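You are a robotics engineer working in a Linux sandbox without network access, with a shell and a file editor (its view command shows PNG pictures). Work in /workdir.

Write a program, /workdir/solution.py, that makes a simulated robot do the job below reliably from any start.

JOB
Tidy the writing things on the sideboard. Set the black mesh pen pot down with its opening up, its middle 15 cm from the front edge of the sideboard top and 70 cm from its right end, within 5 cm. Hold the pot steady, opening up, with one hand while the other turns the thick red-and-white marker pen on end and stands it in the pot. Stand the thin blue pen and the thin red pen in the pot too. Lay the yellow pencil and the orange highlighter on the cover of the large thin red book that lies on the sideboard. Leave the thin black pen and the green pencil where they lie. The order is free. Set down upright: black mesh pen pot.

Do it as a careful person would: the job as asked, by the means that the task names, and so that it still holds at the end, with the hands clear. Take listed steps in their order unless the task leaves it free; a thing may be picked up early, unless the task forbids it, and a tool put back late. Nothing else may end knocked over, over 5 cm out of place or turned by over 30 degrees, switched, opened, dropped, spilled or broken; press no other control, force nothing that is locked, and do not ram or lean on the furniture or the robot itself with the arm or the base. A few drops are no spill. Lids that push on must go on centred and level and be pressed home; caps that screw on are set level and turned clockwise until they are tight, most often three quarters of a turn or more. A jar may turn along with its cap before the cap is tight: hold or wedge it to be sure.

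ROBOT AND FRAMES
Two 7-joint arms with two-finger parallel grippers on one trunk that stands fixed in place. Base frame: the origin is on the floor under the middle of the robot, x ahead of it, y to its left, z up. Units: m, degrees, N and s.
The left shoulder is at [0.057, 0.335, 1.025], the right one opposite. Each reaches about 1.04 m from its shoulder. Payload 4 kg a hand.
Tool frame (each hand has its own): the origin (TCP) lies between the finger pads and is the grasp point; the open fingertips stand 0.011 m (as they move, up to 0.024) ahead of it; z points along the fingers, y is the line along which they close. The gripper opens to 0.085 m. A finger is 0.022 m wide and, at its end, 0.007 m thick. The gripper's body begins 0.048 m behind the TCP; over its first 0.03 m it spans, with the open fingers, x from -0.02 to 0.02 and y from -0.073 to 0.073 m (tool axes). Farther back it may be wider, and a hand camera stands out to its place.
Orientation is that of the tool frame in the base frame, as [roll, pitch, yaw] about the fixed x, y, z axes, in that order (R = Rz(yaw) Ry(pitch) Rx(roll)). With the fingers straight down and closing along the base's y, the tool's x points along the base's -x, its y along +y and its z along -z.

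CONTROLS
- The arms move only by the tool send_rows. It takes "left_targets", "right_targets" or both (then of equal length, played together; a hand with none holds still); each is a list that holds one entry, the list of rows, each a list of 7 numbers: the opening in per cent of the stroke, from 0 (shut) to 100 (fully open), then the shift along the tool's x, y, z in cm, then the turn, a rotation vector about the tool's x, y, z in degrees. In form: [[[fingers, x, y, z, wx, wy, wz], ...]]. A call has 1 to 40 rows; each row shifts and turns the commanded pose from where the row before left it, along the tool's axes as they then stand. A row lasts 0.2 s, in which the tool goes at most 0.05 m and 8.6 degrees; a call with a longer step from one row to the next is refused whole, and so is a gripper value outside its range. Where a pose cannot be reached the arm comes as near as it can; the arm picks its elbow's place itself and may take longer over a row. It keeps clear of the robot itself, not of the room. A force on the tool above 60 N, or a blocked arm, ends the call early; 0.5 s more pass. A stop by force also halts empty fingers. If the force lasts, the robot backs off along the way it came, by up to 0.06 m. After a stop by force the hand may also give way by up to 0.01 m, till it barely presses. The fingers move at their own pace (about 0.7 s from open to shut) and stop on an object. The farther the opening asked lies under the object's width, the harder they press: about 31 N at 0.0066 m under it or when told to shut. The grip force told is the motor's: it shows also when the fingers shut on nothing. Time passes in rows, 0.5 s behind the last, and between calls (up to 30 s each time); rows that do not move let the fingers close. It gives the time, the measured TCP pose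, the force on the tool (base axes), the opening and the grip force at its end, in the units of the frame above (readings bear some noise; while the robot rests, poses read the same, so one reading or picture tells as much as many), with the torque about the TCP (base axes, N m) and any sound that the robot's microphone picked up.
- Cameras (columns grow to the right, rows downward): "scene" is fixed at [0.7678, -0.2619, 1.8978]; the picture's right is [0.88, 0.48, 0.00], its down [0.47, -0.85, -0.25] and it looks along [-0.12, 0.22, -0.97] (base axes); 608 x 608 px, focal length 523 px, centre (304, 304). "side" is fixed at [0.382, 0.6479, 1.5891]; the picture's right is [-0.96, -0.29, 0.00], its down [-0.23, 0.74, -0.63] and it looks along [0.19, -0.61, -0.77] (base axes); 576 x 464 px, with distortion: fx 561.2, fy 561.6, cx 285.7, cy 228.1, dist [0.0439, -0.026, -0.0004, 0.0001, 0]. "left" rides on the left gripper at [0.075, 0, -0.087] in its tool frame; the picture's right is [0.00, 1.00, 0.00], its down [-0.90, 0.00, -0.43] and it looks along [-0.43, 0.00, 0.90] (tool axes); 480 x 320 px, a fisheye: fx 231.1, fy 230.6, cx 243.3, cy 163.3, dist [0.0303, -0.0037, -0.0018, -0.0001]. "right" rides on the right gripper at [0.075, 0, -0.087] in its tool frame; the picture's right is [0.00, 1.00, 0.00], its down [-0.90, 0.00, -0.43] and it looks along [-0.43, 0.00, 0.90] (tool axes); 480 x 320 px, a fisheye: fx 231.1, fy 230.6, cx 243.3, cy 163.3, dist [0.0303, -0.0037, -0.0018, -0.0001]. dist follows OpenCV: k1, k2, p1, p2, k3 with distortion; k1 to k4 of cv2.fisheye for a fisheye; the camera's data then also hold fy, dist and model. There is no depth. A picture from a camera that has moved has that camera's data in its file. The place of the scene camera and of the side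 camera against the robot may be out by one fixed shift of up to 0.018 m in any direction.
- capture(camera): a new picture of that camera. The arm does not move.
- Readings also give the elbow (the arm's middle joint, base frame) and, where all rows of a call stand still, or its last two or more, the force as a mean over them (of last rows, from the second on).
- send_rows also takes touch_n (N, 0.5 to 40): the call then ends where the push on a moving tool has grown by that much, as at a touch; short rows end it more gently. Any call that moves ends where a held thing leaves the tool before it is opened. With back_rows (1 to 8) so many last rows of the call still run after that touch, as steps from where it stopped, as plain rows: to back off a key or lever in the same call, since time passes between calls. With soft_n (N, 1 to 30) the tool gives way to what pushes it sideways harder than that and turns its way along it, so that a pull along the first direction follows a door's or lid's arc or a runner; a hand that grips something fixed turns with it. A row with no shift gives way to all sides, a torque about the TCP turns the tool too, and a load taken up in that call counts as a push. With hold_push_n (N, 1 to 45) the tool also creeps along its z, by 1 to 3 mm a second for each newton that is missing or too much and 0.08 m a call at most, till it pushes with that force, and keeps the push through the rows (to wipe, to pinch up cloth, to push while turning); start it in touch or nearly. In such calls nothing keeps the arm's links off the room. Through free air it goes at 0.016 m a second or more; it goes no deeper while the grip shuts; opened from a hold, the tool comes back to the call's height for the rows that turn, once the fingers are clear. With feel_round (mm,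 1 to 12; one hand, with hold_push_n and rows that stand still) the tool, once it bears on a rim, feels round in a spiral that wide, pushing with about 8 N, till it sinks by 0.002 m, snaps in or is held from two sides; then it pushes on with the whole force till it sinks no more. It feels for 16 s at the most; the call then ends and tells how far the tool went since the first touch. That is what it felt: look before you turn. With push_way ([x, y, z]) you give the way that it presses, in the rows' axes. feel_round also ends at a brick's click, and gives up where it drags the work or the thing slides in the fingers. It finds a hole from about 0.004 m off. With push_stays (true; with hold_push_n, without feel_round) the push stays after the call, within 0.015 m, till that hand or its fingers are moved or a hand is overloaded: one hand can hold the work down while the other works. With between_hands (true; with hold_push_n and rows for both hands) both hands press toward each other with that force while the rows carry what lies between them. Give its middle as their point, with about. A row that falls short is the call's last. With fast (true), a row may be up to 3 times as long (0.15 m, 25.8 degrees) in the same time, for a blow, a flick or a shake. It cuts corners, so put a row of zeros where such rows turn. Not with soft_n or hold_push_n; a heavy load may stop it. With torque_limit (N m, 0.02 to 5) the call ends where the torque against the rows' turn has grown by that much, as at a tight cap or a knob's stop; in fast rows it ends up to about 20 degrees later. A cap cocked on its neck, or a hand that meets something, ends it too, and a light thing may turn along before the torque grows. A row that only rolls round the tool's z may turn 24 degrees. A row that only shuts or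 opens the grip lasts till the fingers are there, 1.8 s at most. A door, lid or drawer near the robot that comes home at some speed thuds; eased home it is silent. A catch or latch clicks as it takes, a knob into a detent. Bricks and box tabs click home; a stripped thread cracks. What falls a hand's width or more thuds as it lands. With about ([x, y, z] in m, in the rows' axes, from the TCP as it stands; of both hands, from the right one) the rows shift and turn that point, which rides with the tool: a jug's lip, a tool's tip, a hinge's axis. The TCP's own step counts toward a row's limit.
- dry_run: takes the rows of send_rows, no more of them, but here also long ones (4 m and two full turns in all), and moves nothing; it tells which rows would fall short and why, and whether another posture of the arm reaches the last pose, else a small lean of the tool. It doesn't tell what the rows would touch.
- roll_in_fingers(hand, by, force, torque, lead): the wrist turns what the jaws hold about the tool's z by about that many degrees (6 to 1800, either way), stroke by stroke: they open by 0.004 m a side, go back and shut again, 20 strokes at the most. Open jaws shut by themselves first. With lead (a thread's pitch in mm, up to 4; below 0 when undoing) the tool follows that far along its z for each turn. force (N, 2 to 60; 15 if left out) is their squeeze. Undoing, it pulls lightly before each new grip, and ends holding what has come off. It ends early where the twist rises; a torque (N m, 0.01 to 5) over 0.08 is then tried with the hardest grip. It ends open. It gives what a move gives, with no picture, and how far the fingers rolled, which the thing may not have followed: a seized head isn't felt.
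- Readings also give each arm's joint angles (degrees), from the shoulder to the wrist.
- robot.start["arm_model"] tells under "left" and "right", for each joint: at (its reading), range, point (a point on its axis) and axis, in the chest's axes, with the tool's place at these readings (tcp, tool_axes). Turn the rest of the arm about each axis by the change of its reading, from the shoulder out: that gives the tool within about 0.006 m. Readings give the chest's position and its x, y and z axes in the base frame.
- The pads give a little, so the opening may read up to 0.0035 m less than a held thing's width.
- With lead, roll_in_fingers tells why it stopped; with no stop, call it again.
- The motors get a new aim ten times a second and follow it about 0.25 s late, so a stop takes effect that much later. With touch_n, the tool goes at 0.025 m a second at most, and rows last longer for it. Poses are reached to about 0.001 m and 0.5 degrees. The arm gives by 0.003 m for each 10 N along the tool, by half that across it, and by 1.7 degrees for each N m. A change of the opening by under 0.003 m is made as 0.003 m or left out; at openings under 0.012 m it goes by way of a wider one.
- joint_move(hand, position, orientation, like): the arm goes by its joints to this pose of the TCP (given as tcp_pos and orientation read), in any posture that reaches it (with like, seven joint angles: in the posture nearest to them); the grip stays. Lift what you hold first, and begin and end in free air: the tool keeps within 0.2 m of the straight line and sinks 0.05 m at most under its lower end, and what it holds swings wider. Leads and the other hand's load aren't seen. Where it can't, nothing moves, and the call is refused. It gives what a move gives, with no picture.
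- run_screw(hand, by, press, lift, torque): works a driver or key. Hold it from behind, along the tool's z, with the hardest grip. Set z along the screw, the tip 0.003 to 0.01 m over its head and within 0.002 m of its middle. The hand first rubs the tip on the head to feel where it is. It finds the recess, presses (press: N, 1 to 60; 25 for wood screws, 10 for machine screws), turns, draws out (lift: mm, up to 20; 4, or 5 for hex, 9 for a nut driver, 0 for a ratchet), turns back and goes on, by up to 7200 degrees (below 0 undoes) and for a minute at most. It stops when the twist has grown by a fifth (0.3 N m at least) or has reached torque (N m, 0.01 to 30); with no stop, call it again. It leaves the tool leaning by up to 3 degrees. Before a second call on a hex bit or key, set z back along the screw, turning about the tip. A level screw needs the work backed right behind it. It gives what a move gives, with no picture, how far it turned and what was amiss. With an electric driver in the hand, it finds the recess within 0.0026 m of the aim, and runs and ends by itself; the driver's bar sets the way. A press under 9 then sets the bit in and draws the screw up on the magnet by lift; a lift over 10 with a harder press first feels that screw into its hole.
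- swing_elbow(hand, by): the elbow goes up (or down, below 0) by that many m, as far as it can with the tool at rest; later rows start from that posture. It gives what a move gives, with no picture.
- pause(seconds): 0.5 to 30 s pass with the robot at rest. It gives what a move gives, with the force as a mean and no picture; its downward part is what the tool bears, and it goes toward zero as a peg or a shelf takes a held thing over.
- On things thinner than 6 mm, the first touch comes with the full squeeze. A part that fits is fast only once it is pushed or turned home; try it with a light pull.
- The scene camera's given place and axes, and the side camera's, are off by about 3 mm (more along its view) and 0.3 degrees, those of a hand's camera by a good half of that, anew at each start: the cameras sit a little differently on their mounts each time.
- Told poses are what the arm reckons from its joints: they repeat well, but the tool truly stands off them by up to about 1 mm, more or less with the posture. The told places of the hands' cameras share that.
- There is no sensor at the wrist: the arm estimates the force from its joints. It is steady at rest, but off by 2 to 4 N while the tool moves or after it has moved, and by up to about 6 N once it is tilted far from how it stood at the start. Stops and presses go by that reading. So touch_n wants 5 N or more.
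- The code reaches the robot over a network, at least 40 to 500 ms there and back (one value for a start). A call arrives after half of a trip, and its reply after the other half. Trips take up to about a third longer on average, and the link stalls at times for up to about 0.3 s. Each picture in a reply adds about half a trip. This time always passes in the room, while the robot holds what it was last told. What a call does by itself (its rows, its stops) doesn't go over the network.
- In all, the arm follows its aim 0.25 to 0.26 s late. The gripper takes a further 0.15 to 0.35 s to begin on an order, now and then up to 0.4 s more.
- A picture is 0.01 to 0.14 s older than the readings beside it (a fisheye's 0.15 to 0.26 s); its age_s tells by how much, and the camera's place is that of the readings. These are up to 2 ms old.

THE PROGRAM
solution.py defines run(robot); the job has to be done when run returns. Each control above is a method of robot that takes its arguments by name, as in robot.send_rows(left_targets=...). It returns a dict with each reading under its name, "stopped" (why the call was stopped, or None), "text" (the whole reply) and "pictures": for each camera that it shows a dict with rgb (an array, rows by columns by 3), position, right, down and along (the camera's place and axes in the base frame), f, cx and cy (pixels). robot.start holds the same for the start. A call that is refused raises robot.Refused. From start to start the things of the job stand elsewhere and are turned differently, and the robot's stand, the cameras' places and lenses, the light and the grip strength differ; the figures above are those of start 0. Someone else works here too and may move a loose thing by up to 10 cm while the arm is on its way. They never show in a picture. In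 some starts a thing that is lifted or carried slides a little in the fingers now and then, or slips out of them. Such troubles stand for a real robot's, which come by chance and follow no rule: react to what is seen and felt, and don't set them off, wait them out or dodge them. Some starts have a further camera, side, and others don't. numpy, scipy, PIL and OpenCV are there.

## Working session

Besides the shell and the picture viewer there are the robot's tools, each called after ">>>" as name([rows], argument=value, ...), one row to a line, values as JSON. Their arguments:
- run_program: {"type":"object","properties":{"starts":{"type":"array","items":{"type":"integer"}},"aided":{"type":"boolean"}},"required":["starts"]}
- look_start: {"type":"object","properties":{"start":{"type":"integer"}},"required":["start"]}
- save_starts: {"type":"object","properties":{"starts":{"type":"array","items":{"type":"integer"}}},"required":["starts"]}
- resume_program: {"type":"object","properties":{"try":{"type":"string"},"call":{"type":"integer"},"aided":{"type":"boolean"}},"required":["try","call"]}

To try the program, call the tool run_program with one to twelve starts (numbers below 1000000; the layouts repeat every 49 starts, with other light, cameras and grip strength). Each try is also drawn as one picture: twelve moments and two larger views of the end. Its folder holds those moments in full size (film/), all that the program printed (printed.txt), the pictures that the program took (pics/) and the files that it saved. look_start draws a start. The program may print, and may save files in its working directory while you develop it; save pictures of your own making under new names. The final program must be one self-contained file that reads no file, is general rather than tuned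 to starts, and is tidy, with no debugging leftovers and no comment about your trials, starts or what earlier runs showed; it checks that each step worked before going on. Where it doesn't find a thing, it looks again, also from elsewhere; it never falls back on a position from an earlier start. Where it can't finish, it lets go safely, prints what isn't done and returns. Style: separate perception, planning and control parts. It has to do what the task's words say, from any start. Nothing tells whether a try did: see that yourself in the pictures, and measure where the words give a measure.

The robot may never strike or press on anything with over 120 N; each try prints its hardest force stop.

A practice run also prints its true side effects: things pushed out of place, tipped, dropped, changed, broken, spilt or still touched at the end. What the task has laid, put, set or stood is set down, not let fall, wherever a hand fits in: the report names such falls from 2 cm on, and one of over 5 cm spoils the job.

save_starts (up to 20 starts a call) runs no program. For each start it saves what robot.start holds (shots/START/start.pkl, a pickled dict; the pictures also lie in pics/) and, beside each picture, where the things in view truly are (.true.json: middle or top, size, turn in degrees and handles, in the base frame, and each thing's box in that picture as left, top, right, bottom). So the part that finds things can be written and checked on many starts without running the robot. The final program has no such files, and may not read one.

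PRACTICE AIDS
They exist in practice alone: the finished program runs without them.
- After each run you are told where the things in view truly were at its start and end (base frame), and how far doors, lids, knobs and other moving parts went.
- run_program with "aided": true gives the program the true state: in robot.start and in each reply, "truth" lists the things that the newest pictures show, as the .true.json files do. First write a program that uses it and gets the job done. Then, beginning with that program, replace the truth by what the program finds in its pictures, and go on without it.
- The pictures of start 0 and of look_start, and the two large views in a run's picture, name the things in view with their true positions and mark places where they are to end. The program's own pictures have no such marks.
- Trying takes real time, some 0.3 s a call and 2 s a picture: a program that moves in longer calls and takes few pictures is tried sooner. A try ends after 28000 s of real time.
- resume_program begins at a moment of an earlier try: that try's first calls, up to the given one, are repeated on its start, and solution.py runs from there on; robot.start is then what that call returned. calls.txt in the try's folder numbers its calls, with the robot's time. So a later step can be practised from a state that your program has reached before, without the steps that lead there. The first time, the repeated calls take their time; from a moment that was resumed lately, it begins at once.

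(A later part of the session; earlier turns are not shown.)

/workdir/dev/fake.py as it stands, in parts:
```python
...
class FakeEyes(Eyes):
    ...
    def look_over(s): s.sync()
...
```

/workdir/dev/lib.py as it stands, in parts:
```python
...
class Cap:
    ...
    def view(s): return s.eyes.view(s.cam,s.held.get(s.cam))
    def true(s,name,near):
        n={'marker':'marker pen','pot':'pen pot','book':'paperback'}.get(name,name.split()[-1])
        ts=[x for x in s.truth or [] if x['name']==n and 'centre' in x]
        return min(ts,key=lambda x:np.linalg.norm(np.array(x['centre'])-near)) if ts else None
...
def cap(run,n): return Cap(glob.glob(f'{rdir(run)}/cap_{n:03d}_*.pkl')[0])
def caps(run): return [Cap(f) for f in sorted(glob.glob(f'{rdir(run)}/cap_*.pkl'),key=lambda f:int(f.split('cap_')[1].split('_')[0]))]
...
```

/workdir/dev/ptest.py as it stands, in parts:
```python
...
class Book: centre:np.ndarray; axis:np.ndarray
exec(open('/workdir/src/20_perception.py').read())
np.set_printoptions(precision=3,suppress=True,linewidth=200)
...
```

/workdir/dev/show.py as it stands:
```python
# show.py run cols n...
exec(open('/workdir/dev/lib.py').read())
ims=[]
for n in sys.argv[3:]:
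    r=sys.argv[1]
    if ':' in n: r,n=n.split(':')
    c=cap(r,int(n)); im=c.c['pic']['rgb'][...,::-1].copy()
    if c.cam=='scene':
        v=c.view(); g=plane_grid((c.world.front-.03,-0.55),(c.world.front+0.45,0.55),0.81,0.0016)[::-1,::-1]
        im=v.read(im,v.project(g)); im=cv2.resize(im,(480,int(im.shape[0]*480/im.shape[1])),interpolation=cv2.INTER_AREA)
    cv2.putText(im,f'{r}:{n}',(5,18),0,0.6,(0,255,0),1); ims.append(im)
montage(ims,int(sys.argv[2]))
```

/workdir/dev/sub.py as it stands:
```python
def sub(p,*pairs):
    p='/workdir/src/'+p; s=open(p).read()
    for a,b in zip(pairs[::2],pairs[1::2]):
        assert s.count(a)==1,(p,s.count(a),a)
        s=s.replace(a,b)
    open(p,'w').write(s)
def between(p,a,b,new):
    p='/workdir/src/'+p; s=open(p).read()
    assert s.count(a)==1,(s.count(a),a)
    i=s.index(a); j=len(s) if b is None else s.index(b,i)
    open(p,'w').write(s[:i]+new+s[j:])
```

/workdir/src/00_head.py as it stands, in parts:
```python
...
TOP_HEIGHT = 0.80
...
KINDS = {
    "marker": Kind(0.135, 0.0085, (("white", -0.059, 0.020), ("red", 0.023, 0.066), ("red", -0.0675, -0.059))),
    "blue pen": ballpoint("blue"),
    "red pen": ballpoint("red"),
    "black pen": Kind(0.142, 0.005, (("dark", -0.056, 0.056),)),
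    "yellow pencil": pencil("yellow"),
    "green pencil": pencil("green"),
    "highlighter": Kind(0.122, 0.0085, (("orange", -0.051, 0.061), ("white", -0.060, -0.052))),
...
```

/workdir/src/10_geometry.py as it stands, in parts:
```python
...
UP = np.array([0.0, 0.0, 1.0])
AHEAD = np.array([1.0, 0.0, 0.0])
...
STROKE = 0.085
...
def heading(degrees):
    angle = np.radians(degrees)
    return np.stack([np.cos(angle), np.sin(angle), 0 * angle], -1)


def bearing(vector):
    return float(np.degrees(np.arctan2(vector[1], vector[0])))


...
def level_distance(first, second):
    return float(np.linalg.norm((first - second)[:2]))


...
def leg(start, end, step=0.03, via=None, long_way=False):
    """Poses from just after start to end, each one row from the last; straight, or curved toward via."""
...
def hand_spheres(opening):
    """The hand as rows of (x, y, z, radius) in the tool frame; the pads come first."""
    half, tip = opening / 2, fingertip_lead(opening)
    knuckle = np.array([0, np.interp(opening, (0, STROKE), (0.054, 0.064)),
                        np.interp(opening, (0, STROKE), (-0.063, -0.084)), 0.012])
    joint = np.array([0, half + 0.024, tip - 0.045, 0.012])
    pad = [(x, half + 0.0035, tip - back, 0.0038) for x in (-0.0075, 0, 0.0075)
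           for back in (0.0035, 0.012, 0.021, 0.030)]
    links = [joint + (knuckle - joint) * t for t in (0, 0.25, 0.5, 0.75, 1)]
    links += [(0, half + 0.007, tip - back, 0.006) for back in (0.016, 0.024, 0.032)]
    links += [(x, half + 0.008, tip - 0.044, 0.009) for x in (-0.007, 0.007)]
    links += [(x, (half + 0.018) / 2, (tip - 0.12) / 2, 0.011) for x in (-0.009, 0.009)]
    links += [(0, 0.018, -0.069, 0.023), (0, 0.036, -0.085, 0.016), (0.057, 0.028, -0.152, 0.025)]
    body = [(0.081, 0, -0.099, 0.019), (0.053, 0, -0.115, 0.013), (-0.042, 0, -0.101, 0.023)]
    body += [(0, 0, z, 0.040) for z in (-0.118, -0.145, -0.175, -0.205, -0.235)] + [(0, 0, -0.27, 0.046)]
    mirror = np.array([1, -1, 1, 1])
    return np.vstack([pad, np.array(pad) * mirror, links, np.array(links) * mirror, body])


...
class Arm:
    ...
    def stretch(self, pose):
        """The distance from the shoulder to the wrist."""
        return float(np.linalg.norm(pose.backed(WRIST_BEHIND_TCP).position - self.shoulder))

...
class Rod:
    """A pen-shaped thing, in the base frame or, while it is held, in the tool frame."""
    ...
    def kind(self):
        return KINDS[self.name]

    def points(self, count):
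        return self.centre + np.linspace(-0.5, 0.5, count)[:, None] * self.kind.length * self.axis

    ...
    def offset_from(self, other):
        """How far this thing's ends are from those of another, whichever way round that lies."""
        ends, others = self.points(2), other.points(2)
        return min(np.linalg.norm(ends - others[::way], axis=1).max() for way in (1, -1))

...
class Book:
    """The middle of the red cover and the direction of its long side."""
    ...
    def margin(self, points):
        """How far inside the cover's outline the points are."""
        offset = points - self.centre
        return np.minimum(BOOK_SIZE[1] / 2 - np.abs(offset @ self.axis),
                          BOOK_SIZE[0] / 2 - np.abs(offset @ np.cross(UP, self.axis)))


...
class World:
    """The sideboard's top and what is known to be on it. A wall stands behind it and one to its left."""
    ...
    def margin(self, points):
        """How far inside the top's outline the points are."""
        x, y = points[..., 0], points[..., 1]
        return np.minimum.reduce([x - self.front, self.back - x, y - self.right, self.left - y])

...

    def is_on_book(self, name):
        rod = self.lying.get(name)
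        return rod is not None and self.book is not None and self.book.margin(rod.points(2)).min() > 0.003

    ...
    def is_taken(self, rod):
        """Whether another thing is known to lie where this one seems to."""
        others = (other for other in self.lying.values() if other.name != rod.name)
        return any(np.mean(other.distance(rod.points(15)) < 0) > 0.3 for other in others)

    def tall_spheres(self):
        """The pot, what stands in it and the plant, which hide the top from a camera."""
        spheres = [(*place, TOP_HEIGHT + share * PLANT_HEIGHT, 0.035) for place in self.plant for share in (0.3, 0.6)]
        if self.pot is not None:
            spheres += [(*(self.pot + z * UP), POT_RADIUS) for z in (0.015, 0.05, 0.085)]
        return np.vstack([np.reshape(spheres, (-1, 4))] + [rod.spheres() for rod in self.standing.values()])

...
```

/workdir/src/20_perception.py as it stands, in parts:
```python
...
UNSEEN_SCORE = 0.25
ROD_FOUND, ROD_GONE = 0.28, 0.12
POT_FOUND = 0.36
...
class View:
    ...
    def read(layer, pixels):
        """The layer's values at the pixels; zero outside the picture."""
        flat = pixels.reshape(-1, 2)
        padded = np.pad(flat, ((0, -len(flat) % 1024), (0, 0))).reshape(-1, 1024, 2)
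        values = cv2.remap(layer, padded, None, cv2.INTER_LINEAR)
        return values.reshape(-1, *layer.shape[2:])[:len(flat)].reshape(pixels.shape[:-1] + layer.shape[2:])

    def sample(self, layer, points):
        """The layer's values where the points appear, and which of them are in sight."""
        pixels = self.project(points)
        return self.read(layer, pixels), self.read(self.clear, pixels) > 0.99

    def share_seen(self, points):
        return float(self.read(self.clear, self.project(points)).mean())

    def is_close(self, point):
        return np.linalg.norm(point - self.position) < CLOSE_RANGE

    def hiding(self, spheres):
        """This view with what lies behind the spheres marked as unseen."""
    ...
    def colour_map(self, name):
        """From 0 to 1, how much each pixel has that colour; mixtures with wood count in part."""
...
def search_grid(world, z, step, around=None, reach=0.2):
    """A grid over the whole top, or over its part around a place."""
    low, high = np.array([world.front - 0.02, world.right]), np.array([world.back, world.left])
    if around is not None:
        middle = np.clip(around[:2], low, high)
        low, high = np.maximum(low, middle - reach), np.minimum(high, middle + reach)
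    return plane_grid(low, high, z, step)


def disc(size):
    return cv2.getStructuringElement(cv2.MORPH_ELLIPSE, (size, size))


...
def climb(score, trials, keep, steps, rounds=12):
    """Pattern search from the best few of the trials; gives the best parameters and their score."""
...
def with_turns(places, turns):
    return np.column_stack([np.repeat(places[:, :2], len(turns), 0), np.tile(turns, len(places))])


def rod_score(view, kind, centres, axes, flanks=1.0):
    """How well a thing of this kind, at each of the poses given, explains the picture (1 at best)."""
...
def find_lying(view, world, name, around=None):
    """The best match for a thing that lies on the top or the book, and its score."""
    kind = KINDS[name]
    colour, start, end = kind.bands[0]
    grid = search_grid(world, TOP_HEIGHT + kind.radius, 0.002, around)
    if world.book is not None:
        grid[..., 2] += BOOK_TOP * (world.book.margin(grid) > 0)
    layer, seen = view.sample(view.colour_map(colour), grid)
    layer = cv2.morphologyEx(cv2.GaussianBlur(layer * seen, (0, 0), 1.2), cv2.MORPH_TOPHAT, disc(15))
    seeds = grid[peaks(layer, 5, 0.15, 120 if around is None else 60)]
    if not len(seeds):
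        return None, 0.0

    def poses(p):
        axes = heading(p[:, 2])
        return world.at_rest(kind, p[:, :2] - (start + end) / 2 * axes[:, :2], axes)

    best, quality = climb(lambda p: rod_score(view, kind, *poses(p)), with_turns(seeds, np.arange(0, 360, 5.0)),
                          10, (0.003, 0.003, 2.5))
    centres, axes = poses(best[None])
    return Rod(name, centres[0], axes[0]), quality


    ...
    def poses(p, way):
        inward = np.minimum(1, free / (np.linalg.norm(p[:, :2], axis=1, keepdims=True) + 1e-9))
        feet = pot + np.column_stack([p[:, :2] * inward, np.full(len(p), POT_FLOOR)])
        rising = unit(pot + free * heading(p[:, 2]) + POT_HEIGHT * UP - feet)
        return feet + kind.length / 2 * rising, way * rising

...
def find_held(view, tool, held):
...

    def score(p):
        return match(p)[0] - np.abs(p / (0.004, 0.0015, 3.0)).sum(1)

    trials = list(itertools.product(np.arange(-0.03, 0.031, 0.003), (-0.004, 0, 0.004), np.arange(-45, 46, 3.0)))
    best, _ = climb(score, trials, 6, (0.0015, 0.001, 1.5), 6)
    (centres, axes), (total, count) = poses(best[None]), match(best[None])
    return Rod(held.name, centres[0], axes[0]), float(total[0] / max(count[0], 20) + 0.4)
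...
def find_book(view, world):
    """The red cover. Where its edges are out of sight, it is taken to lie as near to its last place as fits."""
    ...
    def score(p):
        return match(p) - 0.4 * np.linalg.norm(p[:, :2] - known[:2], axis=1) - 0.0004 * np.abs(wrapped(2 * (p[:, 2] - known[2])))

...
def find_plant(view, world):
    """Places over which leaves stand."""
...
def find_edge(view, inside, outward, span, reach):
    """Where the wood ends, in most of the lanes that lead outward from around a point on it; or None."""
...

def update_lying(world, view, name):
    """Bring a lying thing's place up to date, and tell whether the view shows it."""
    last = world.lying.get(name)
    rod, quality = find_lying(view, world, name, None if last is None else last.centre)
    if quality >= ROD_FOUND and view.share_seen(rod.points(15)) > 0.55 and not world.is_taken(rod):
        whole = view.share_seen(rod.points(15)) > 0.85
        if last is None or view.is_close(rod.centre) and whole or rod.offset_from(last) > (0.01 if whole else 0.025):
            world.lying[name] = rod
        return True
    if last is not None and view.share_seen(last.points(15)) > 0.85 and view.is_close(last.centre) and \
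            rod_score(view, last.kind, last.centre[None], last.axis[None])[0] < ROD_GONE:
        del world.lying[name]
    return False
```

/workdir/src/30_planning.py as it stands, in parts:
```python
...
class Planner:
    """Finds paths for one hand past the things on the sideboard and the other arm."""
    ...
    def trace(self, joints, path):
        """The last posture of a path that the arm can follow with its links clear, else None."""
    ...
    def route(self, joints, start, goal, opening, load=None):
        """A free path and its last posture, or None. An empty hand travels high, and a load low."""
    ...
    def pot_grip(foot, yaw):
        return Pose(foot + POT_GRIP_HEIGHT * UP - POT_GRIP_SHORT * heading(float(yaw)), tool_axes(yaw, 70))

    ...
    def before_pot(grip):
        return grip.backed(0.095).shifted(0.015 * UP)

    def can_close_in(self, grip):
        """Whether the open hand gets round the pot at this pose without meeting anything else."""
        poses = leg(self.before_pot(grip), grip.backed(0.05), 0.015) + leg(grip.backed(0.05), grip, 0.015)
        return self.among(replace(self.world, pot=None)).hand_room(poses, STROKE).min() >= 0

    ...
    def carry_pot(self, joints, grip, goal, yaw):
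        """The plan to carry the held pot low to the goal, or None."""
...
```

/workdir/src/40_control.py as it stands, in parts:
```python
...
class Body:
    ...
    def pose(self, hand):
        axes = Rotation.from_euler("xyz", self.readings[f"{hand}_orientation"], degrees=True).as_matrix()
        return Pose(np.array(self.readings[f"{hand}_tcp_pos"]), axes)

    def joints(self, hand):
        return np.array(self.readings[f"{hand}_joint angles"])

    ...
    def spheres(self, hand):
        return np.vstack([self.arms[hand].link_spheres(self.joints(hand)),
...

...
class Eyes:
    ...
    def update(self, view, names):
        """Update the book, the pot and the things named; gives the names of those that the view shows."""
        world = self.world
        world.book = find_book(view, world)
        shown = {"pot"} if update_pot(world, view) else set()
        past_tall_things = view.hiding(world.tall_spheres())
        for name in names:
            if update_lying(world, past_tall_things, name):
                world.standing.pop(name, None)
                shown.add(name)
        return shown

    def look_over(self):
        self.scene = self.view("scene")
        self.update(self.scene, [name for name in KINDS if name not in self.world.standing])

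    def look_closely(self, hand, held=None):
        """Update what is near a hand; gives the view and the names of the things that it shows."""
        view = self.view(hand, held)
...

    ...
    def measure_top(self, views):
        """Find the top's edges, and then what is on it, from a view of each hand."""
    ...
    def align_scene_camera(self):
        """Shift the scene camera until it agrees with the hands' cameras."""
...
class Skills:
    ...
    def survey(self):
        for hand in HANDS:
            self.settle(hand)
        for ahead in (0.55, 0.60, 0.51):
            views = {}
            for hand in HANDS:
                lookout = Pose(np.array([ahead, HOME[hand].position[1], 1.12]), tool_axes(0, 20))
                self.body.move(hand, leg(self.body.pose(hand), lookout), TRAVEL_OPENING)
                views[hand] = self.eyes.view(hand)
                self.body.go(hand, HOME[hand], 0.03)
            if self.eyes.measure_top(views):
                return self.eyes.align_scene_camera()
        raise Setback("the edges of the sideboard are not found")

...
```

```bash
cd /workdir && export OMP_NUM_THREADS=1 && sed -n 1,40p dev/fake.py | head -60; cat > dev/evsurvey.py <<'P'
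exec(open('/workdir/dev/lib.py').read())
def truth_rods(layout):
    import plantest_truth
for d in sorted(sum([glob.glob(f'/workdir/runs/{int(r):03d}_start*') for r in sys.argv[1:]],[]),key=lambda d:int(d.split('start')[1])):
    rid=d.split('/')[-1].replace('start','')
    cs=caps(rid)[:3]
    e=cs[0].eyes; views={}
    for c in cs[:2]:
        e.body=c.body; e.robot=c.eyes.robot; views[c.cam]=e.view(c.cam)
    ok=e.measure_top(views); w=e.world
    T={}
    for c in cs:
        for t in c.truth: T[(t['name'],tuple(np.round(t.get('centre',t.get('top')),2)))]=t
    top=[t for t in T.values() if 'top' in t['name']][0]['top']
    out=f"{rid} {ok} edges {np.round(1000*(np.array([w.front,w.back,w.right,w.left])-[top[0]-.21,top[0]+.21,top[1]-.7,top[1]+.7])).astype(int)}"
    cs[0].truth=list(T.values())
    def errs():
        s=''
        for n in KINDS:
            if n not in w.lying: s+=f' {n}:MISSING'; continue
            t=cs[0].true(n,w.lying[n].centre)
            if n in('black pen','green pencil'): s+=f" {n[:3]}{np.round(w.lying[n].centre[:2]-top[:2],3)}"; continue
            s+=f" {n[:3]}:{1000*np.linalg.norm(w.lying[n].centre-t['centre']):.0f}"
        s+=f" pot:{1000*level_distance(w.pot,np.array(cs[0].true('pot',w.pot)['centre'])):.0f}" if w.pot is not None else ' NOPOT'
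        s+=f" book:{1000*level_distance(w.book.centre,np.array(cs[0].true('book',w.book.centre)['centre'])):.0f}" if w.book is not None else ' NOBOOK'
        return s
    out+=errs()
    e.body=cs[2].body; e.robot=cs[2].eyes.robot
    e.align_scene_camera(); out+=f' shift{np.round(1000*e.scene_shift).astype(int)}'
    e.look_over(); print(out); print('      ',errs())
P
python dev/evsurvey.py 9
```

```text
# kinematic stand-in for the robot: runs the real Job/Skills/Planner with true places. fake.py [-m seed] layouts...
_main=__name__; __name__='x'; exec(open('/workdir/dev/plantest.py').read()); __name__=_main
import os
if os.environ.get('PATCH'): exec(os.environ['PATCH'])
class Sim:
    def __init__(s,layout,rng=None):
        s.w,s.start=make(layout); s.log=[]; s.rng=rng; s.carry={}; s.spare=99; s.j2=99; s.wall=9; s.moved=set(); s.resets=0
    def disturb(s,name):
        if s.rng is None or name in s.moved or s.rng.random()>0.4: s.moved.add(name); return
        s.moved.add(name); w=s.w
        for _ in range(200):
            d=heading(s.rng.uniform(0,360))*s.rng.uniform(0.04,0.1)
            if name=='pot':
                f=w.pot+d
                if w.margin(f)>0.05 and w.book.margin(f)<-0.07 and all(r.distance(f)>0.05 for r in w.lying.values()): w.move_pot(f); s.log.append('*pot'); return
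            else:
                r=w.lying[name]; r=Rod(name,r.centre+d,heading(bearing(r.axis)+s.rng.uniform(-15,15))); P=r.points(15)
                if w.margin(P).min()>0.005 and w.book.margin(P).max()<-0.02 and np.linalg.norm((P-w.pot)[:,:2],axis=1).min()>0.055 and all(o.distance(P).min()>0.012 for n,o in w.lying.items() if n!=name) and cKDTree(w.plant).query(P[:,:2])[0].min()>0.0:
                    w.lying[name]=r; s.log.append('*'+name[:3]); return
class FakeBody(Body):
    def __init__(s,sim):
        super().__init__(sim); s.sim=sim; s.readings=dict(s.readings); s.q={h:np.array(s.readings[h+'_joint angles']) for h in HANDS}; s.wd={h:STROKE for h in HANDS}
    def pose(s,h): return s.arms[h].forward(s.q[h])[0]
    def joints(s,h): return s.q[h]
    def width(s,h): return s.wd[h]
    def can_follow(s,h,path): return True
    def send(s,h,path,force=None):
        for r in rows_along(s.pose(h),path,0): assert np.linalg.norm(r[1:4])<=5 and np.linalg.norm(r[4:])<=8.6,r
        sim=s.sim; w=sim.w; arm=s.arms[h]
        for p in path:
            q=arm.follow(s.q[h],[p])
            if q is None: sim.log.append('SHORT'); break
            s.q[h]=q=q[0]; sim.spare=min(sim.spare,np.minimum(q-arm.limits[:,0],arm.limits[:,1]-q)[[0,1,2,4,5,6]].min()); sim.j2=min(sim.j2,q[1])
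            sp=arm.link_spheres(q); sim.wall=min(sim.wall,(w.left-sp[:,1]-sp[:,3]).min())
        P=s.pose(h); a=s.asked[h]; c=sim.carry.get(h)
        if isinstance(c,Rod) and a>0:
            r=sim.carry.pop(h).to_base(P)
            if abs(r.axis[2])>0.7:
                up=r.axis*np.sign(r.axis[2]); foot=r.centre-up*r.kind.length/2; d=unit(w.pot+0.098*UP+heading(bearing(up))*(0.0365-r.kind.radius)-foot)
                w.standing[r.name]=Rod(r.name,foot+d*r.kind.length/2,d)
009_2 True edges [ 0 -3 -2 -3] mar:2 blu:3 red:7 bla[ 0.158 -0.095] yel:6 gre[0.141 0.294] hig:4 pot:1 book:1 shift[ -8   0 -18]
        mar:2 blu:3 red:7 bla[ 0.158 -0.095] yel:6 gre[0.141 0.294] hig:4 pot:1 book:1
009_3 True edges [5 4 2 1] mar:3 blu:8 red:9 bla[ 0.161 -0.101] yel:8 gre[0.145 0.299] hig:3 pot:7 book:1 shift[  1  -9 -20]
        mar:3 blu:8 red:9 bla[ 0.161 -0.101] yel:8 gre[0.141 0.289] hig:3 pot:7 book:1
009_4 False edges [  -2  -98  230 -270] marker:MISSING blue pen:MISSING red pen:MISSING black pen:MISSING yellow pencil:MISSING green pencil:MISSING highlighter:MISSING NOPOT NOBOOK shift[0 0 0]
        mar:12 blu:12 red:11 black pen:MISSING yel:5 green pencil:MISSING hig:54 pot:11 book:8
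009_5 True edges [ 0  0  0 -6] mar:4 blu:7 red:1 bla[ 0.162 -0.094] yel:5 gre[0.14  0.296] hig:3 pot:1 book:1 shift[ 1  0 -7]
        mar:4 blu:7 red:1 bla[ 0.162 -0.094] yel:5 gre[0.14  0.296] hig:3 pot:1 book:1
009_6 True edges [ 2 -1 -5 -4] mar:4 blu:4 red:4 bla[ 0.165 -0.096] yel:10 gre[0.14  0.295] hig:10 pot:4 book:3 shift[  2   2 -28]
        mar:4 blu:2 red:4 bla[ 0.165 -0.096] yel:10 gre[0.14  0.295] hig:10 pot:4 book:6
009_7 False edges [   2  -98  230 -270] marker:MISSING blue pen:MISSING red pen:MISSING black pen:MISSING yellow pencil:MISSING green pencil:MISSING highlighter:MISSING NOPOT NOBOOK shift[0 0 0]
        mar:2 blu:7 red:6 black pen:MISSING yel:10 green pencil:MISSING highlighter:MISSING pot:8 book:6
009_8 True edges [ 3  3  0 -5] mar:6 blu:1 red:3 bla[ 0.147 -0.1  ] yel:7 gre[0.145 0.293] hig:3 pot:4 book:2 shift[ 0 -5  0]
        mar:6 blu:1 red:3 bla[ 0.147 -0.1  ] yel:7 gre[0.145 0.293] hig:3 pot:4 book:6
009_9 False edges [   0  -98  180 -320] marker:MISSING blue pen:MISSING red pen:MISSING black pen:MISSING yellow pencil:MISSING green pencil:MISSING highlighter:MISSING NOPOT NOBOOK shift[0 0 0]
        mar:7 blu:11 red:10 bla[-0.217  0.082] yel:11 green pencil:MISSING hig:8 pot:9 book:8
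009_10 False edges [   0  -98  180 -320] marker:MISSING blue pen:MISSING red pen:MISSING black pen:MISSING yellow pencil:MISSING green pencil:MISSING highlighter:MISSING NOPOT NOBOOK shift[0 0 0]
        mar:5 blu:7 red:8 black pen:MISSING yel:3 green pencil:MISSING hig:6 pot:8 book:2
009_11 True edges [2 4 1 0] mar:1 blu:3 red:3 bla[ 0.163 -0.094] yel:10 gre[0.143 0.297] hig:3 pot:2 book:3 shift[ -3   0 -14]
        mar:1 blu:3 red:3 bla[ 0.163 -0.094] yel:10 gre[0.143 0.297] hig:3 pot:2 book:3
009_12 True edges [ 0  0 -1 -8] mar:3 blu:35 red:4 black pen:MISSING yel:6 gre[0.143 0.292] hig:2 pot:3 book:2 shift[  4 -10  -9]
        mar:3 blu:1 red:4 bla[ 0.179 -0.1  ] yel:6 gre[0.143 0.292] hig:2 pot:3 book:4
009_13 True edges [-1 -3  1  0] mar:2 blu:8 red:3 bla[ 0.142 -0.095] yel:10 gre[0.141 0.295] hig:1 pot:1 book:3 shift[ -1  -4 -17]
        mar:2 blu:1 red:3 bla[ 0.142 -0.095] yel:10 gre[0.141 0.295] hig:1 pot:1 book:4
```

```bash
cd /workdir && export OMP_NUM_THREADS=1 && python dev/show.py 9_4 2 4 7 9_9:4 9_9:7 && python - <<'P'
exec(open('/workdir/dev/lib.py').read())
for r in ('9_4','9_7','9_9','9_10'):
  for c in caps(r)[:2]:
    view=c.view()
    inside=np.array([view.position[0] + 0.05, view.position[1] / 2, TOP_HEIGHT])
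    print(r,c.cam,inside,find_edge(view,inside,AHEAD,0.3,0.4))
    lanes = np.linspace(-.3,.3, 121)[:, None, None] * np.cross(UP, AHEAD)
    d=np.arange(0.86,1.0,0.012)
    tone, seen = view.sample(view.tone, inside*(0,1,1) + lanes + d[:, None] * AHEAD)
    if r=='9_4': print(np.column_stack([d,seen.sum(0),np.median(tone,axis=0)]))
P
```

```text
9_4 left [0.641 0.175 0.8  ] None
[[  0.86  121.      0.056  -0.03   -0.015]
 [  0.872 121.      0.004  -0.022  -0.008]
 [  0.884  89.     -0.03   -0.007   0.   ]
 [  0.896  62.      0.      0.      0.   ]
 [  0.908  50.      0.      0.      0.   ]
 [  0.92   40.      0.      0.      0.   ]
 [  0.932  31.      0.      0.      0.   ]
 [  0.944  23.      0.      0.      0.   ]
 [  0.956  15.      0.      0.      0.   ]
 [  0.968   8.      0.      0.      0.   ]
 [  0.98    1.      0.      0.      0.   ]
 [  0.992   0.      0.      0.      0.   ]]
9_4 right [ 0.64  -0.175  0.8  ] None
[[  0.86  121.      0.091  -0.013  -0.019]
 [  0.872 121.      0.047  -0.007  -0.012]
 [  0.884  92.      0.008  -0.011  -0.015]
 [  0.896  62.      0.      0.      0.   ]
 [  0.908  49.      0.      0.      0.   ]
 [  0.92   39.      0.      0.      0.   ]
 [  0.932  30.      0.      0.      0.   ]
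 [  0.944  22.      0.      0.      0.   ]
 [  0.956  14.      0.      0.      0.   ]
 [  0.968   7.      0.      0.      0.   ]
 [  0.98    0.      0.      0.      0.   ]
 [  0.992   0.      0.      0.      0.   ]]
9_7 left [0.642 0.175 0.8  ] None
9_7 right [ 0.642 -0.174  0.8  ] None
9_9 left [0.641 0.175 0.8  ] None
9_9 right [ 0.64  -0.176  0.8  ] [ 0.944 -0.176  0.8  ]
9_10 left [0.641 0.175 0.8  ] [0.941 0.175 0.8  ]
9_10 right [ 0.642 -0.175  0.8  ] None
```

View /workdir/dev/m0.png

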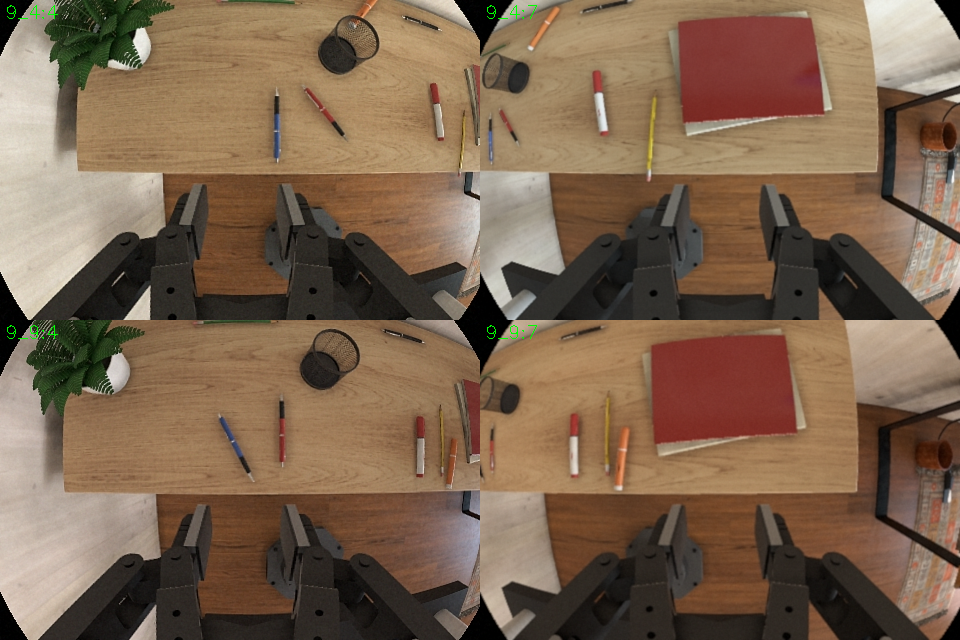

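```bash
cd /workdir && export OMP_NUM_THREADS=1 && python - <<'P'
exec(open('dev/sub.py').read())
sub('40_control.py','for ahead in (0.55, 0.60, 0.51):','for ahead in (0.55, 0.62, 0.58, 0.51):')
sub('20_perception.py','''    best, quality = climb(lambda p: rod_score(view, kind, *poses(p)), with_turns(seeds, np.arange(0, 360, 5.0)),
                          10, (0.003, 0.003, 2.5))
''','''    def score(p):
        centres, axes = poses(p)
        return rod_score(view, kind, centres, axes) * world.can_bear(kind, centres, axes)

    best, quality = climb(score, with_turns(seeds, np.arange(0, 360, 5.0)), 10, (0.003, 0.003, 2.5))
''','''    layer, seen = view.sample(view.colour_map(colour), grid)
    layer = cv2.morphologyEx(cv2.GaussianBlur(layer * seen, (0, 0), 1.2), cv2.MORPH_TOPHAT, disc(15))
''','''    layer, seen = view.sample(view.colour_map(colour), grid)
    layer = cv2.morphologyEx(cv2.GaussianBlur(layer * seen, (0, 0), 1.2), cv2.MORPH_TOPHAT, disc(15))
''','''    low, high = np.array([world.front - 0.02, world.right]), np.array([world.back, world.left])''','''    low, high = np.array([world.front - 0.02, world.right]), np.array([world.back, world.left])''')
sub('10_geometry.py','''    def is_on_book(self, name):''','''    def can_bear(self, kind, centres, axes):
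        """Whether things of this kind can lie there: with their middle on the top and their ends off the wall."""
        rearmost = centres[:, 0] + np.abs(axes[:, 0]) * kind.length / 2
        return (self.margin(centres) > 0.004) & (rearmost < self.back - kind.radius - 0.008)

    def is_on_book(self, name):''')
P
cat > dev/evglobal.py <<'P'
exec(open('/workdir/dev/lib.py').read())
R={}
for d in sorted(sum([glob.glob(f'/workdir/runs/{int(r):03d}_start*') for r in sys.argv[1:]],[]),key=lambda d:int(d.split('start')[1])):
    rid=d.split('/')[-1].replace('start','')
    cs=caps(rid)[:3]
    T={}
    for c in cs:
        for t in c.truth: T[(t['name'],tuple(np.round(t.get('centre',t.get('top')),2)))]=t
    top=np.array([t for t in T.values() if 'top' in t['name']][0]['top'])
    cs[0].truth=list(T.values()); tr=lambda n,p: np.array(cs[0].true(n,p)['centre'])
    w=World(top[0]-.21,top[0]+.21,top[1]-.7,top[1]+.7)
    w.book=Book(top+(-0.008,-0.42,.022),heading(94.)); w.pot=tr('pot',top)*(1,1,0)+(0,0,.8)
    for c in cs:
        c.eyes.world=w
        if c.cam=='scene': c.eyes.scene_shift=np.array([0,-.002,-.015])
        v=c.view()
        if c.cam=='left': w.plant=find_plant(v,w)
        v=v.hiding(w.tall_spheres())
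        for n in KINDS:
            r,q=find_lying(v,w,n)
            if r is None: continue
            if n=='black pen': t=top+(0.159,-0.092,0)
            elif n=='green pencil': t=top+(0.141,0.295,0)
            else: t=tr(n,r.centre)
            ok=level_distance(t,r.centre)<0.028
            R.setdefault((n,ok),[]).append((round(q,2),round(v.share_seen(r.points(15)),2),rid[4:]+c.cam[0]))
            if ok:
                v2=v.hiding(Rod(n,r.centre,r.axis).spheres(30)*(1,1,1,0.3))
                # paint the thing out with wood
                v2=copy.copy(v); m=v.hiding(r.spheres(40)+(0,0,0,0.004)).clear<v.clear
                v2.tone=v.tone.copy(); v2.tone[m]=0; v2._maps={}
                r2,q2=find_lying(v2,w,n)
                if r2 is not None: R.setdefault((n,False),[]).append((round(q2,2),round(v.share_seen(r2.points(15)),2),rid[4:]+c.cam[0]+'*'))
for (n,ok),a in sorted(R.items()):
    if ok: print(n,'TRUE',len(a),'low whole',sorted(x for x in a if x[1]>.85)[:5],'part',sorted(x for x in a if x[1]<=.85)[:3])
    else: print(n,'FALSE',len(a),'whole',sorted((x for x in a if x[1]>.85),reverse=True)[:4],'part',sorted((x for x in a if .55<x[1]<=.85),reverse=True)[:4])
P
time python dev/evglobal.py 9
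```

```text
black pen FALSE 36 whole [(0.59, 0.87, '3l*'), (0.57, 0.87, '6r*'), (0.55, 0.87, '8r*'), (0.55, 0.87, '8l*')] part [(0.54, 0.79, '6l*'), (0.53, 0.8, '11l*'), (0.52, 0.63, '7r'), (0.49, 0.77, '13l*')]
black pen TRUE 34 low whole [(0.46, 1.0, '7l'), (0.46, 1.0, '9r'), (0.52, 1.0, '9l'), (0.55, 1.0, '4l'), (0.57, 1.0, '2r')] part []
blue pen FALSE 22 whole [(0.1, 1.0, '7l*'), (0.1, 1.0, '10l*'), (0.09, 1.0, '4l*'), (0.07, 0.9, '13l*')] part [(0.17, 0.73, '3l*'), (0.17, 0.57, '11l*'), (0.14, 0.78, '6l*'), (0.0, 0.76, '3r*')]
blue pen TRUE 35 low whole [(0.32, 0.91, '12r'), (0.38, 1.0, '8r'), (0.41, 1.0, '6r'), (0.51, 0.94, '2r'), (0.51, 1.0, '11r')] part [(0.27, 0.21, '10r'), (0.55, 0.75, '7r')]
green pencil FALSE 2 whole [] part [(0.37, 0.59, '4s*')]
green pencil TRUE 26 low whole [(0.4, 0.96, '7l'), (0.74, 1.0, '13l'), (0.75, 1.0, '4l'), (0.76, 1.0, '3s'), (0.76, 1.0, '4s')] part [(0.29, 0.34, '11r'), (0.31, 0.4, '3r'), (0.53, 0.47, '12s')]
highlighter FALSE 33 whole [(0.31, 1.0, '13s*'), (0.13, 1.0, '6s*'), (0.09, 1.0, '8s*'), (0.04, 1.0, '2s*')] part [(0.13, 0.61, '12l*'), (0.12, 0.57, '2r*'), (0.11, 0.59, '5r*'), (0.1, 0.6, '6r*')]
highlighter TRUE 36 low whole [(0.51, 1.0, '6l'), (0.52, 1.0, '9r'), (0.53, 1.0, '3l'), (0.57, 1.0, '4r'), (0.69, 1.0, '9l')] part [(0.32, 0.33, '7l'), (0.37, 0.67, '11l'), (0.42, 0.5, '4l')]
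marker FALSE 36 whole [(0.28, 1.0, '13s*'), (0.27, 1.0, '5s*'), (0.27, 1.0, '4s*'), (0.27, 1.0, '11r*')] part [(0.43, 0.73, '9s*'), (0.4, 0.61, '5l*'), (0.4, 0.61, '2l*'), (0.4, 0.6, '6l*')]
marker TRUE 36 low whole [(0.68, 1.0, '11r'), (0.75, 1.0, '10r'), (0.76, 1.0, '10l'), (0.76, 1.0, '11l'), (0.77, 1.0, '3l')] part []
red pen FALSE 36 whole [(0.34, 1.0, '8l*'), (0.33, 1.0, '6l*'), (0.33, 1.0, '5l*'), (0.3, 1.0, '11s*')] part [(0.43, 0.6, '3l*')]
red pen TRUE 36 low whole [(0.31, 1.0, '9r'), (0.32, 1.0, '8r'), (0.35, 1.0, '2r'), (0.37, 1.0, '6r'), (0.39, 1.0, '12r')] part []
yellow pencil TRUE 36 low whole [(0.28, 1.0, '8r'), (0.3, 1.0, '4l'), (0.33, 1.0, '11l'), (0.34, 1.0, '9l'), (0.35, 1.0, '6l')] part [(0.25, 0.53, '7l')]
real	1m4.672s
user	1m2.731s
sys	0m3.160s
```

```bash
cd /workdir && export OMP_NUM_THREADS=1 && sed -e "s/if r2 is not None: R.setdefault/if r2 is not None and q2>0.3: crop(v,r2,f'{n} {q2:.2f} {rid[4:]}{c.cam[0]}')\n                if r2 is not None: R.setdefault/" -e "s/^R={}/R={}; IM=[]\ndef crop(v,r,t):\n    im=v.rgb[...,::-1].copy(); im[v.clear<1]\/\/=2; im=cv2.resize(im,None,fx=2,fy=2); draw(im,v,r.points(4),k=2); u,w=(v.project(r.centre)*2).astype(int); im=np.pad(im,((120,120),(120,120),(0,0)))[w+30:w+210,u+20:u+220].copy(); cv2.putText(im,t,(2,12),0,0.42,(0,255,255),1); IM.append(im)/" dev/evglobal.py > dev/tmp.py && echo "print(len(IM)); montage(IM[:48],8)" >> dev/tmp.py && python dev/tmp.py 9 | tail -1
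```

```text
42
```

View /workdir/dev/m0.png

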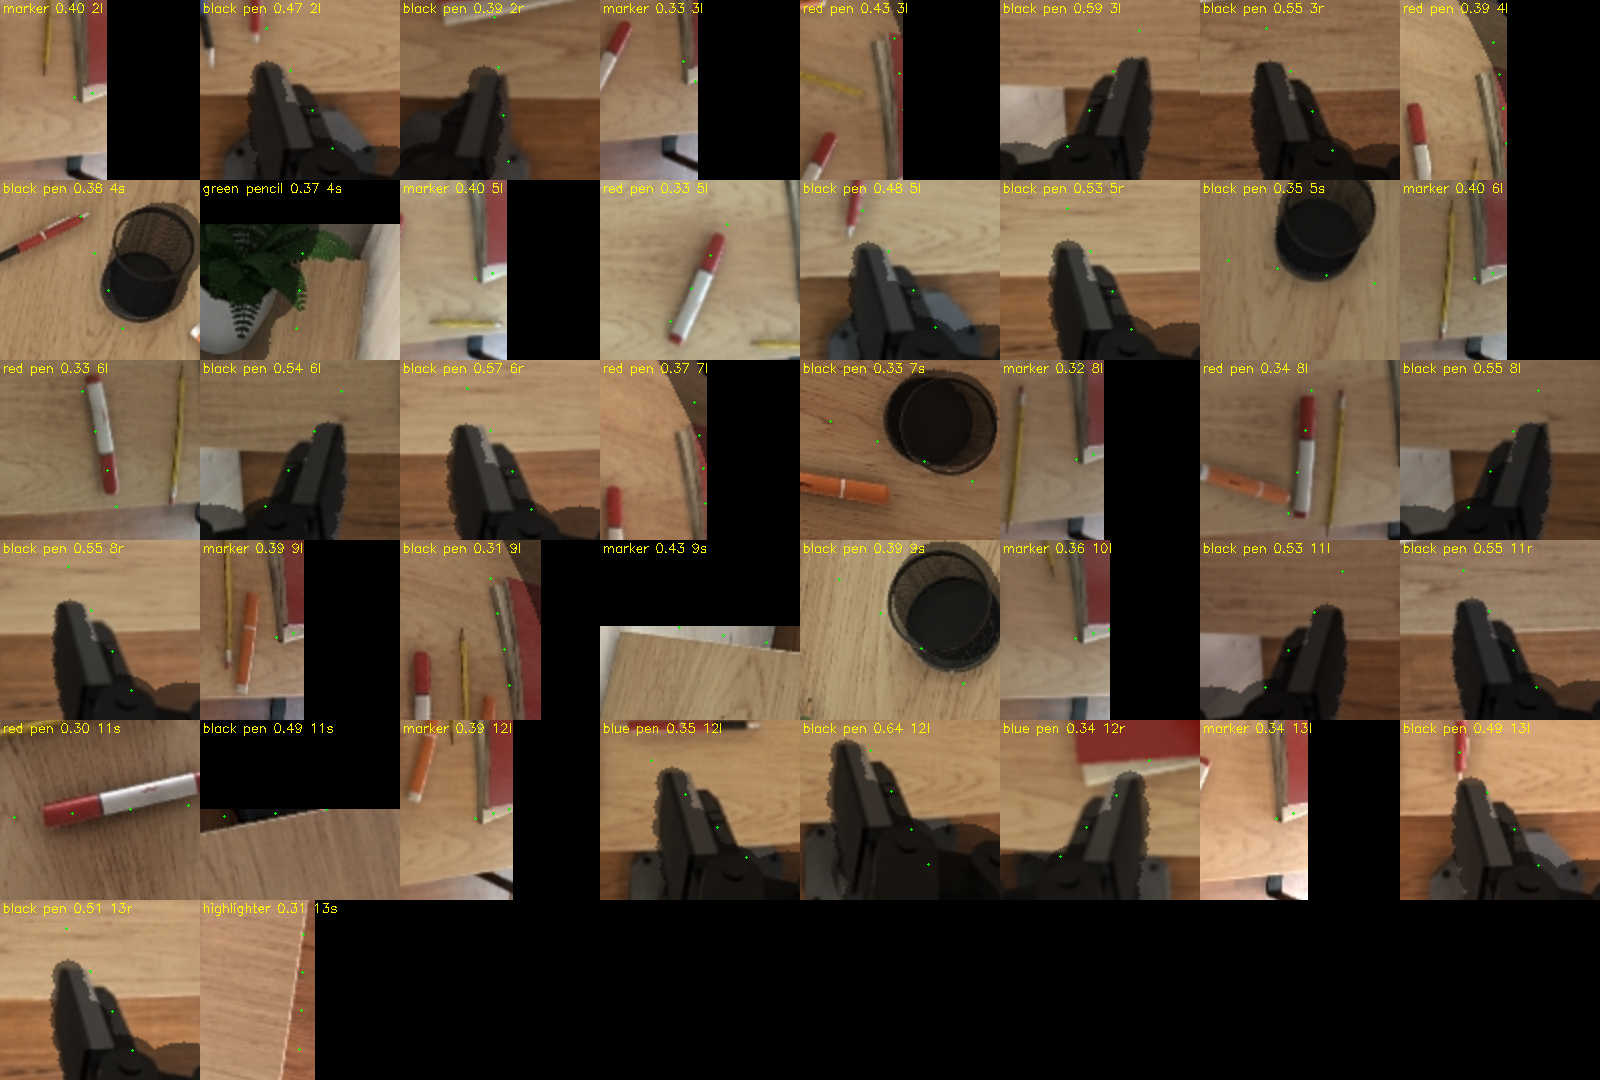

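```bash
cd /workdir && export OMP_NUM_THREADS=1 && python - <<'P'
exec(open('dev/sub.py').read())
sub('10_geometry.py',"links += [(0, half + 0.007, tip - back, 0.006) for back in (0.016, 0.024, 0.032)]",
"links += [(x, half + 0.007, tip - back, 0.006) for x in (-0.004, 0.004) for back in (0.016, 0.024, 0.032)]")
P
cat >> dev/evglobal.py <<'P'
print()
for (n,ok),a in sorted(R.items()):
    if ok:
        best={}
        for q,s,i in a: best[i[:-1]]=max(best.get(i[:-1],0),q*s)
        print(n,'best of views',np.sort(list(best.values()))[:4],'scene',np.sort([q*s for q,s,i in a if i[-1]=='s']))
    else: print('    FALSE',n,sorted(((round(q*s,2),i) for q,s,i in a),reverse=True)[:6])
P
python dev/evglobal.py 9 | sed -n '/^$/,$p'
```

```text
    FALSE black pen [(0.47, '6r*'), (0.43, '5l*'), (0.4, '8l*'), (0.39, '9s*'), (0.38, '4s*'), (0.38, '2r*')]
black pen best of views [0.61 0.64 0.66 0.68] scene [0.61 0.61 0.66 0.68 0.69 0.72 0.74 0.76 0.77 0.8  0.81 0.82]
    FALSE blue pen [(0.12, '3l*'), (0.11, '6l*'), (0.1, '7l*'), (0.1, '11l*'), (0.1, '10l*'), (0.09, '5l*')]
blue pen best of views [0.8  0.81 0.82 0.82] scene [0.7  0.71 0.71 0.72 0.73 0.78 0.8  0.82 0.82 0.87 0.87 0.91]
    FALSE green pencil [(0.22, '4s*'), (0.09, '2s*')]
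green pencil best of views [0.76 0.82 0.83 0.83] scene [0.249 0.529 0.76  0.76  0.77  0.79  0.8   0.83  0.84  0.88  0.89  0.92 ]
    FALSE highlighter [(0.31, '13s*'), (0.13, '6s*'), (0.09, '8s*'), (0.08, '12l*'), (0.07, '5r*'), (0.07, '2r*')]
highlighter best of views [0.71 0.77 0.82 0.86] scene [0.7  0.71 0.82 0.85 0.86 0.89 0.89 0.89 0.9  0.92 0.92 0.93]
    FALSE marker [(0.31, '9s*'), (0.29, '12l*'), (0.28, '13s*'), (0.27, '5s*'), (0.27, '4s*'), (0.27, '11r*')]
marker best of views [0.82 0.83 0.84 0.86] scene [0.79 0.8  0.81 0.83 0.83 0.85 0.87 0.88 0.9  0.91 0.94 0.96]
    FALSE red pen [(0.34, '8l*'), (0.33, '6l*'), (0.33, '5l*'), (0.3, '11s*'), (0.29, '13s*'), (0.29, '13l*')]
red pen best of views [0.67  0.7   0.733 0.74 ] scene [0.5  0.56 0.6  0.64 0.7  0.74 0.75 0.8  0.81 0.85 0.88 0.89]
yellow pencil best of views [0.63 0.65 0.71 0.81] scene [0.63 0.63 0.71 0.73 0.79 0.8  0.81 0.86 0.88 0.89 0.9  0.91]
```

```bash
cd /workdir && export OMP_NUM_THREADS=1 && python - <<'P'
exec(open('dev/sub.py').read())
sub('20_perception.py','ROD_FOUND, ROD_GONE = 0.28, 0.12','ROD_FOUND, ROD_STAYS, ROD_GONE = 0.45, 0.28, 0.12')
between('20_perception.py','def update_lying(',None,'''def update_lying(world, view, name):
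    """Bring a lying thing's place up to date, and tell whether the view shows it.

    A weak match is enough to confirm the known place; a new place takes a strong one.
    """
    last = world.lying.get(name)
    rod, quality = find_lying(view, world, name, last.centre if last is not None and view.fisheye else None)
    if rod is not None and not world.is_taken(rod):
        seen = view.share_seen(rod.points(15))
        moved = np.inf if last is None else rod.offset_from(last)
        if seen > 0.55 and quality >= (ROD_STAYS if moved < 0.025 else ROD_FOUND / seen):
            if moved > 0.025 or seen > 0.85 and (moved > 0.015 or view.is_close(rod.centre)):
                world.lying[name] = rod
            return True
    if last is not None and view.share_seen(last.points(15)) > 0.85 and view.is_close(last.centre) and \\
            rod_score(view, last.kind, last.centre[None], last.axis[None])[0] < ROD_GONE:
        del world.lying[name]
    return False
''')
sub('40_control.py','''        world.book = find_book(view, world)
        shown''','''        if world.book is None or not view.fisheye or view.is_close(world.book.centre):
            world.book = find_book(view, world)
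        shown''','''        self.update(self.scene, [name for name in KINDS if name not in self.world.standing])''','''        self.update(self.scene, KINDS)''')
P
grep -n "no way to go on" -B22 -A22 runs/008_start0/log.txt | grep -v "find_lying\|find_book" | cut -c1-150 | head -50
```

```text
174-[ 73  148.9] r 21  [ 0.34 -0.35  1.1 ] w 0.0316 F [-0.7, 1.0, 1.8] q [-24  -4 -18 100  -1  84   6] 
175-[ 74  155.1] r 1  [ 0.341 -0.35   1.1  ] w 0.0405 F [-0.7, 1.1, 1.7] q [-24  -4 -18 100  -1  84   6] 
176-[ 75  156.8] capture scene
178-[ 75  156.8]     find_pot q0.76 [0.721 0.192 0.8  ] err[1 0 0] Tyaw-90 Ttilt0
186-[ 75  156.8] > stand_marker marker 4.2 
187-[ 76  156.8] > hold_pot left 
188-[ 77  156.8] l 21  [0.674 0.272 0.918] w 0.0853 F [0.9, -0.4, 1.9] q [-34  54 -19  94 -75  57 141] 
189-[ 78  166.0] capture left
191-[ 78  166.0]     find_pot q0.99 [0.72  0.193 0.8  ] err[0 1 0] Tyaw-90 Ttilt0
196:[ 78  166.0] < SETBACK hold_pot the left hand has no way to go on
197:[ 78  166.0] < SETBACK stand_marker the left hand has no way to go on
198-[ 79  166.0] l 21  [0.34  0.35  1.101] w 0.0853 F [2.2, -0.6, 0.6] q [-17  -4 -12 100   0  84   5] 
199-[ 80  172.6] l 1  [0.34  0.35  1.101] w 0.0405 F [2.2, -0.3, 0.7] q [-17  -4 -12 100   0  84   5] 
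200-[ 81  174.3] capture scene
202-[ 81  174.3]     find_pot q0.75 [0.721 0.191 0.8  ] err[ 1 -1  0] Tyaw-90 Ttilt0
210-[ 81  174.3] > stand_marker marker 4.2 
211-[ 82  174.3] > hold_pot left 
212-[ 83  174.3] l 19  [0.654 0.258 0.919] w 0.0853 F [1.7, -1.7, -0.1] q [ -27   46  -12  114 -106   55  162] 
213-[ 84  183.5] capture left
215-[ 84  183.5]     find_pot q0.96 [0.72  0.193 0.8  ] err[0 1 0] Tyaw-90 Ttilt0
```

```bash
cd /workdir && export OMP_NUM_THREADS=1 && cat > dev/tmp.py <<'P'
exec(open('/workdir/dev/lib.py').read())
c=cap('8_0',78); w=c.world; b=c.body
c.eyes.look_closely('left')
P=Planner(b.arms['left'],w,b.spheres('right'))
print(w.pot,w.pot_goal,{n:(r.centre,bearing(r.axis)) for n,r in w.lying.items()})
print('facing',bearing(b.pose('left').axes[:,2]))
for yaw in (-45,-60,-75,-90):
    g=P.pot_grip(w.pot,yaw); before=P.before_pot(g)
    f=P.route(b.joints('left'),b.pose('left'),before,STROKE)
    print(yaw,P.arm.stretch(g),P.can_close_in(g),f is not None)
    if f:
        q=P.trace(f[1],leg(before,g)); print('  ',q)
        if q is not None:
            for hy in (-45,-60,-75,-90):
                r=P.carry_pot(q,g,w.pot_goal,hy); print('     ',hy,r and r.joints)
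P
python dev/tmp.py
```

```text
[0.719 0.193 0.8  ] [0.628 0.071 0.8  ] {'marker': (array([ 0.595, -0.034,  0.808]), -140.0), 'blue pen': (array([0.57 , 0.362, 0.805]), 0.15625), 'red pen': (array([0.585, 0.269, 0.805]), -92.578125), 'black pen': (array([0.471, 0.468, 0.805]), -34.37499999999999), 'green pencil': (array([0.83 , 0.364, 0.804]), 89.51171875), 'yellow pencil': (array([ 0.649, -0.358,  0.826]), 99.375), 'highlighter': (array([ 0.709, -0.324,  0.831]), -86.95312500000001)}
facing -59.89371662155442
-45 0.4616718620313661 True True
   [ -25.685   58.335  -25.573  103.704 -114.098   41.391  170.822]
      -45 None
      -60 None
      -75 [-19.329  60.439 -26.306  96.204 -77.615  47.793 149.324]
      -90 [-15.331  64.736 -21.967  78.597 -58.535  63.647 134.095]
-60 0.5297770062553087 True True
   [-25.756  61.366 -21.662  89.016 -81.289  49.127 145.134]
      -45 None
      -60 None
      -75 [-18.57   60.08  -25.008  96.236 -78.438  48.771 149.593]
      -90 [-14.293  64.313 -19.92   78.651 -60.191  64.826 134.863]
-75 0.6053079862058335 False False
-90 0.6815427481983454 False False
```

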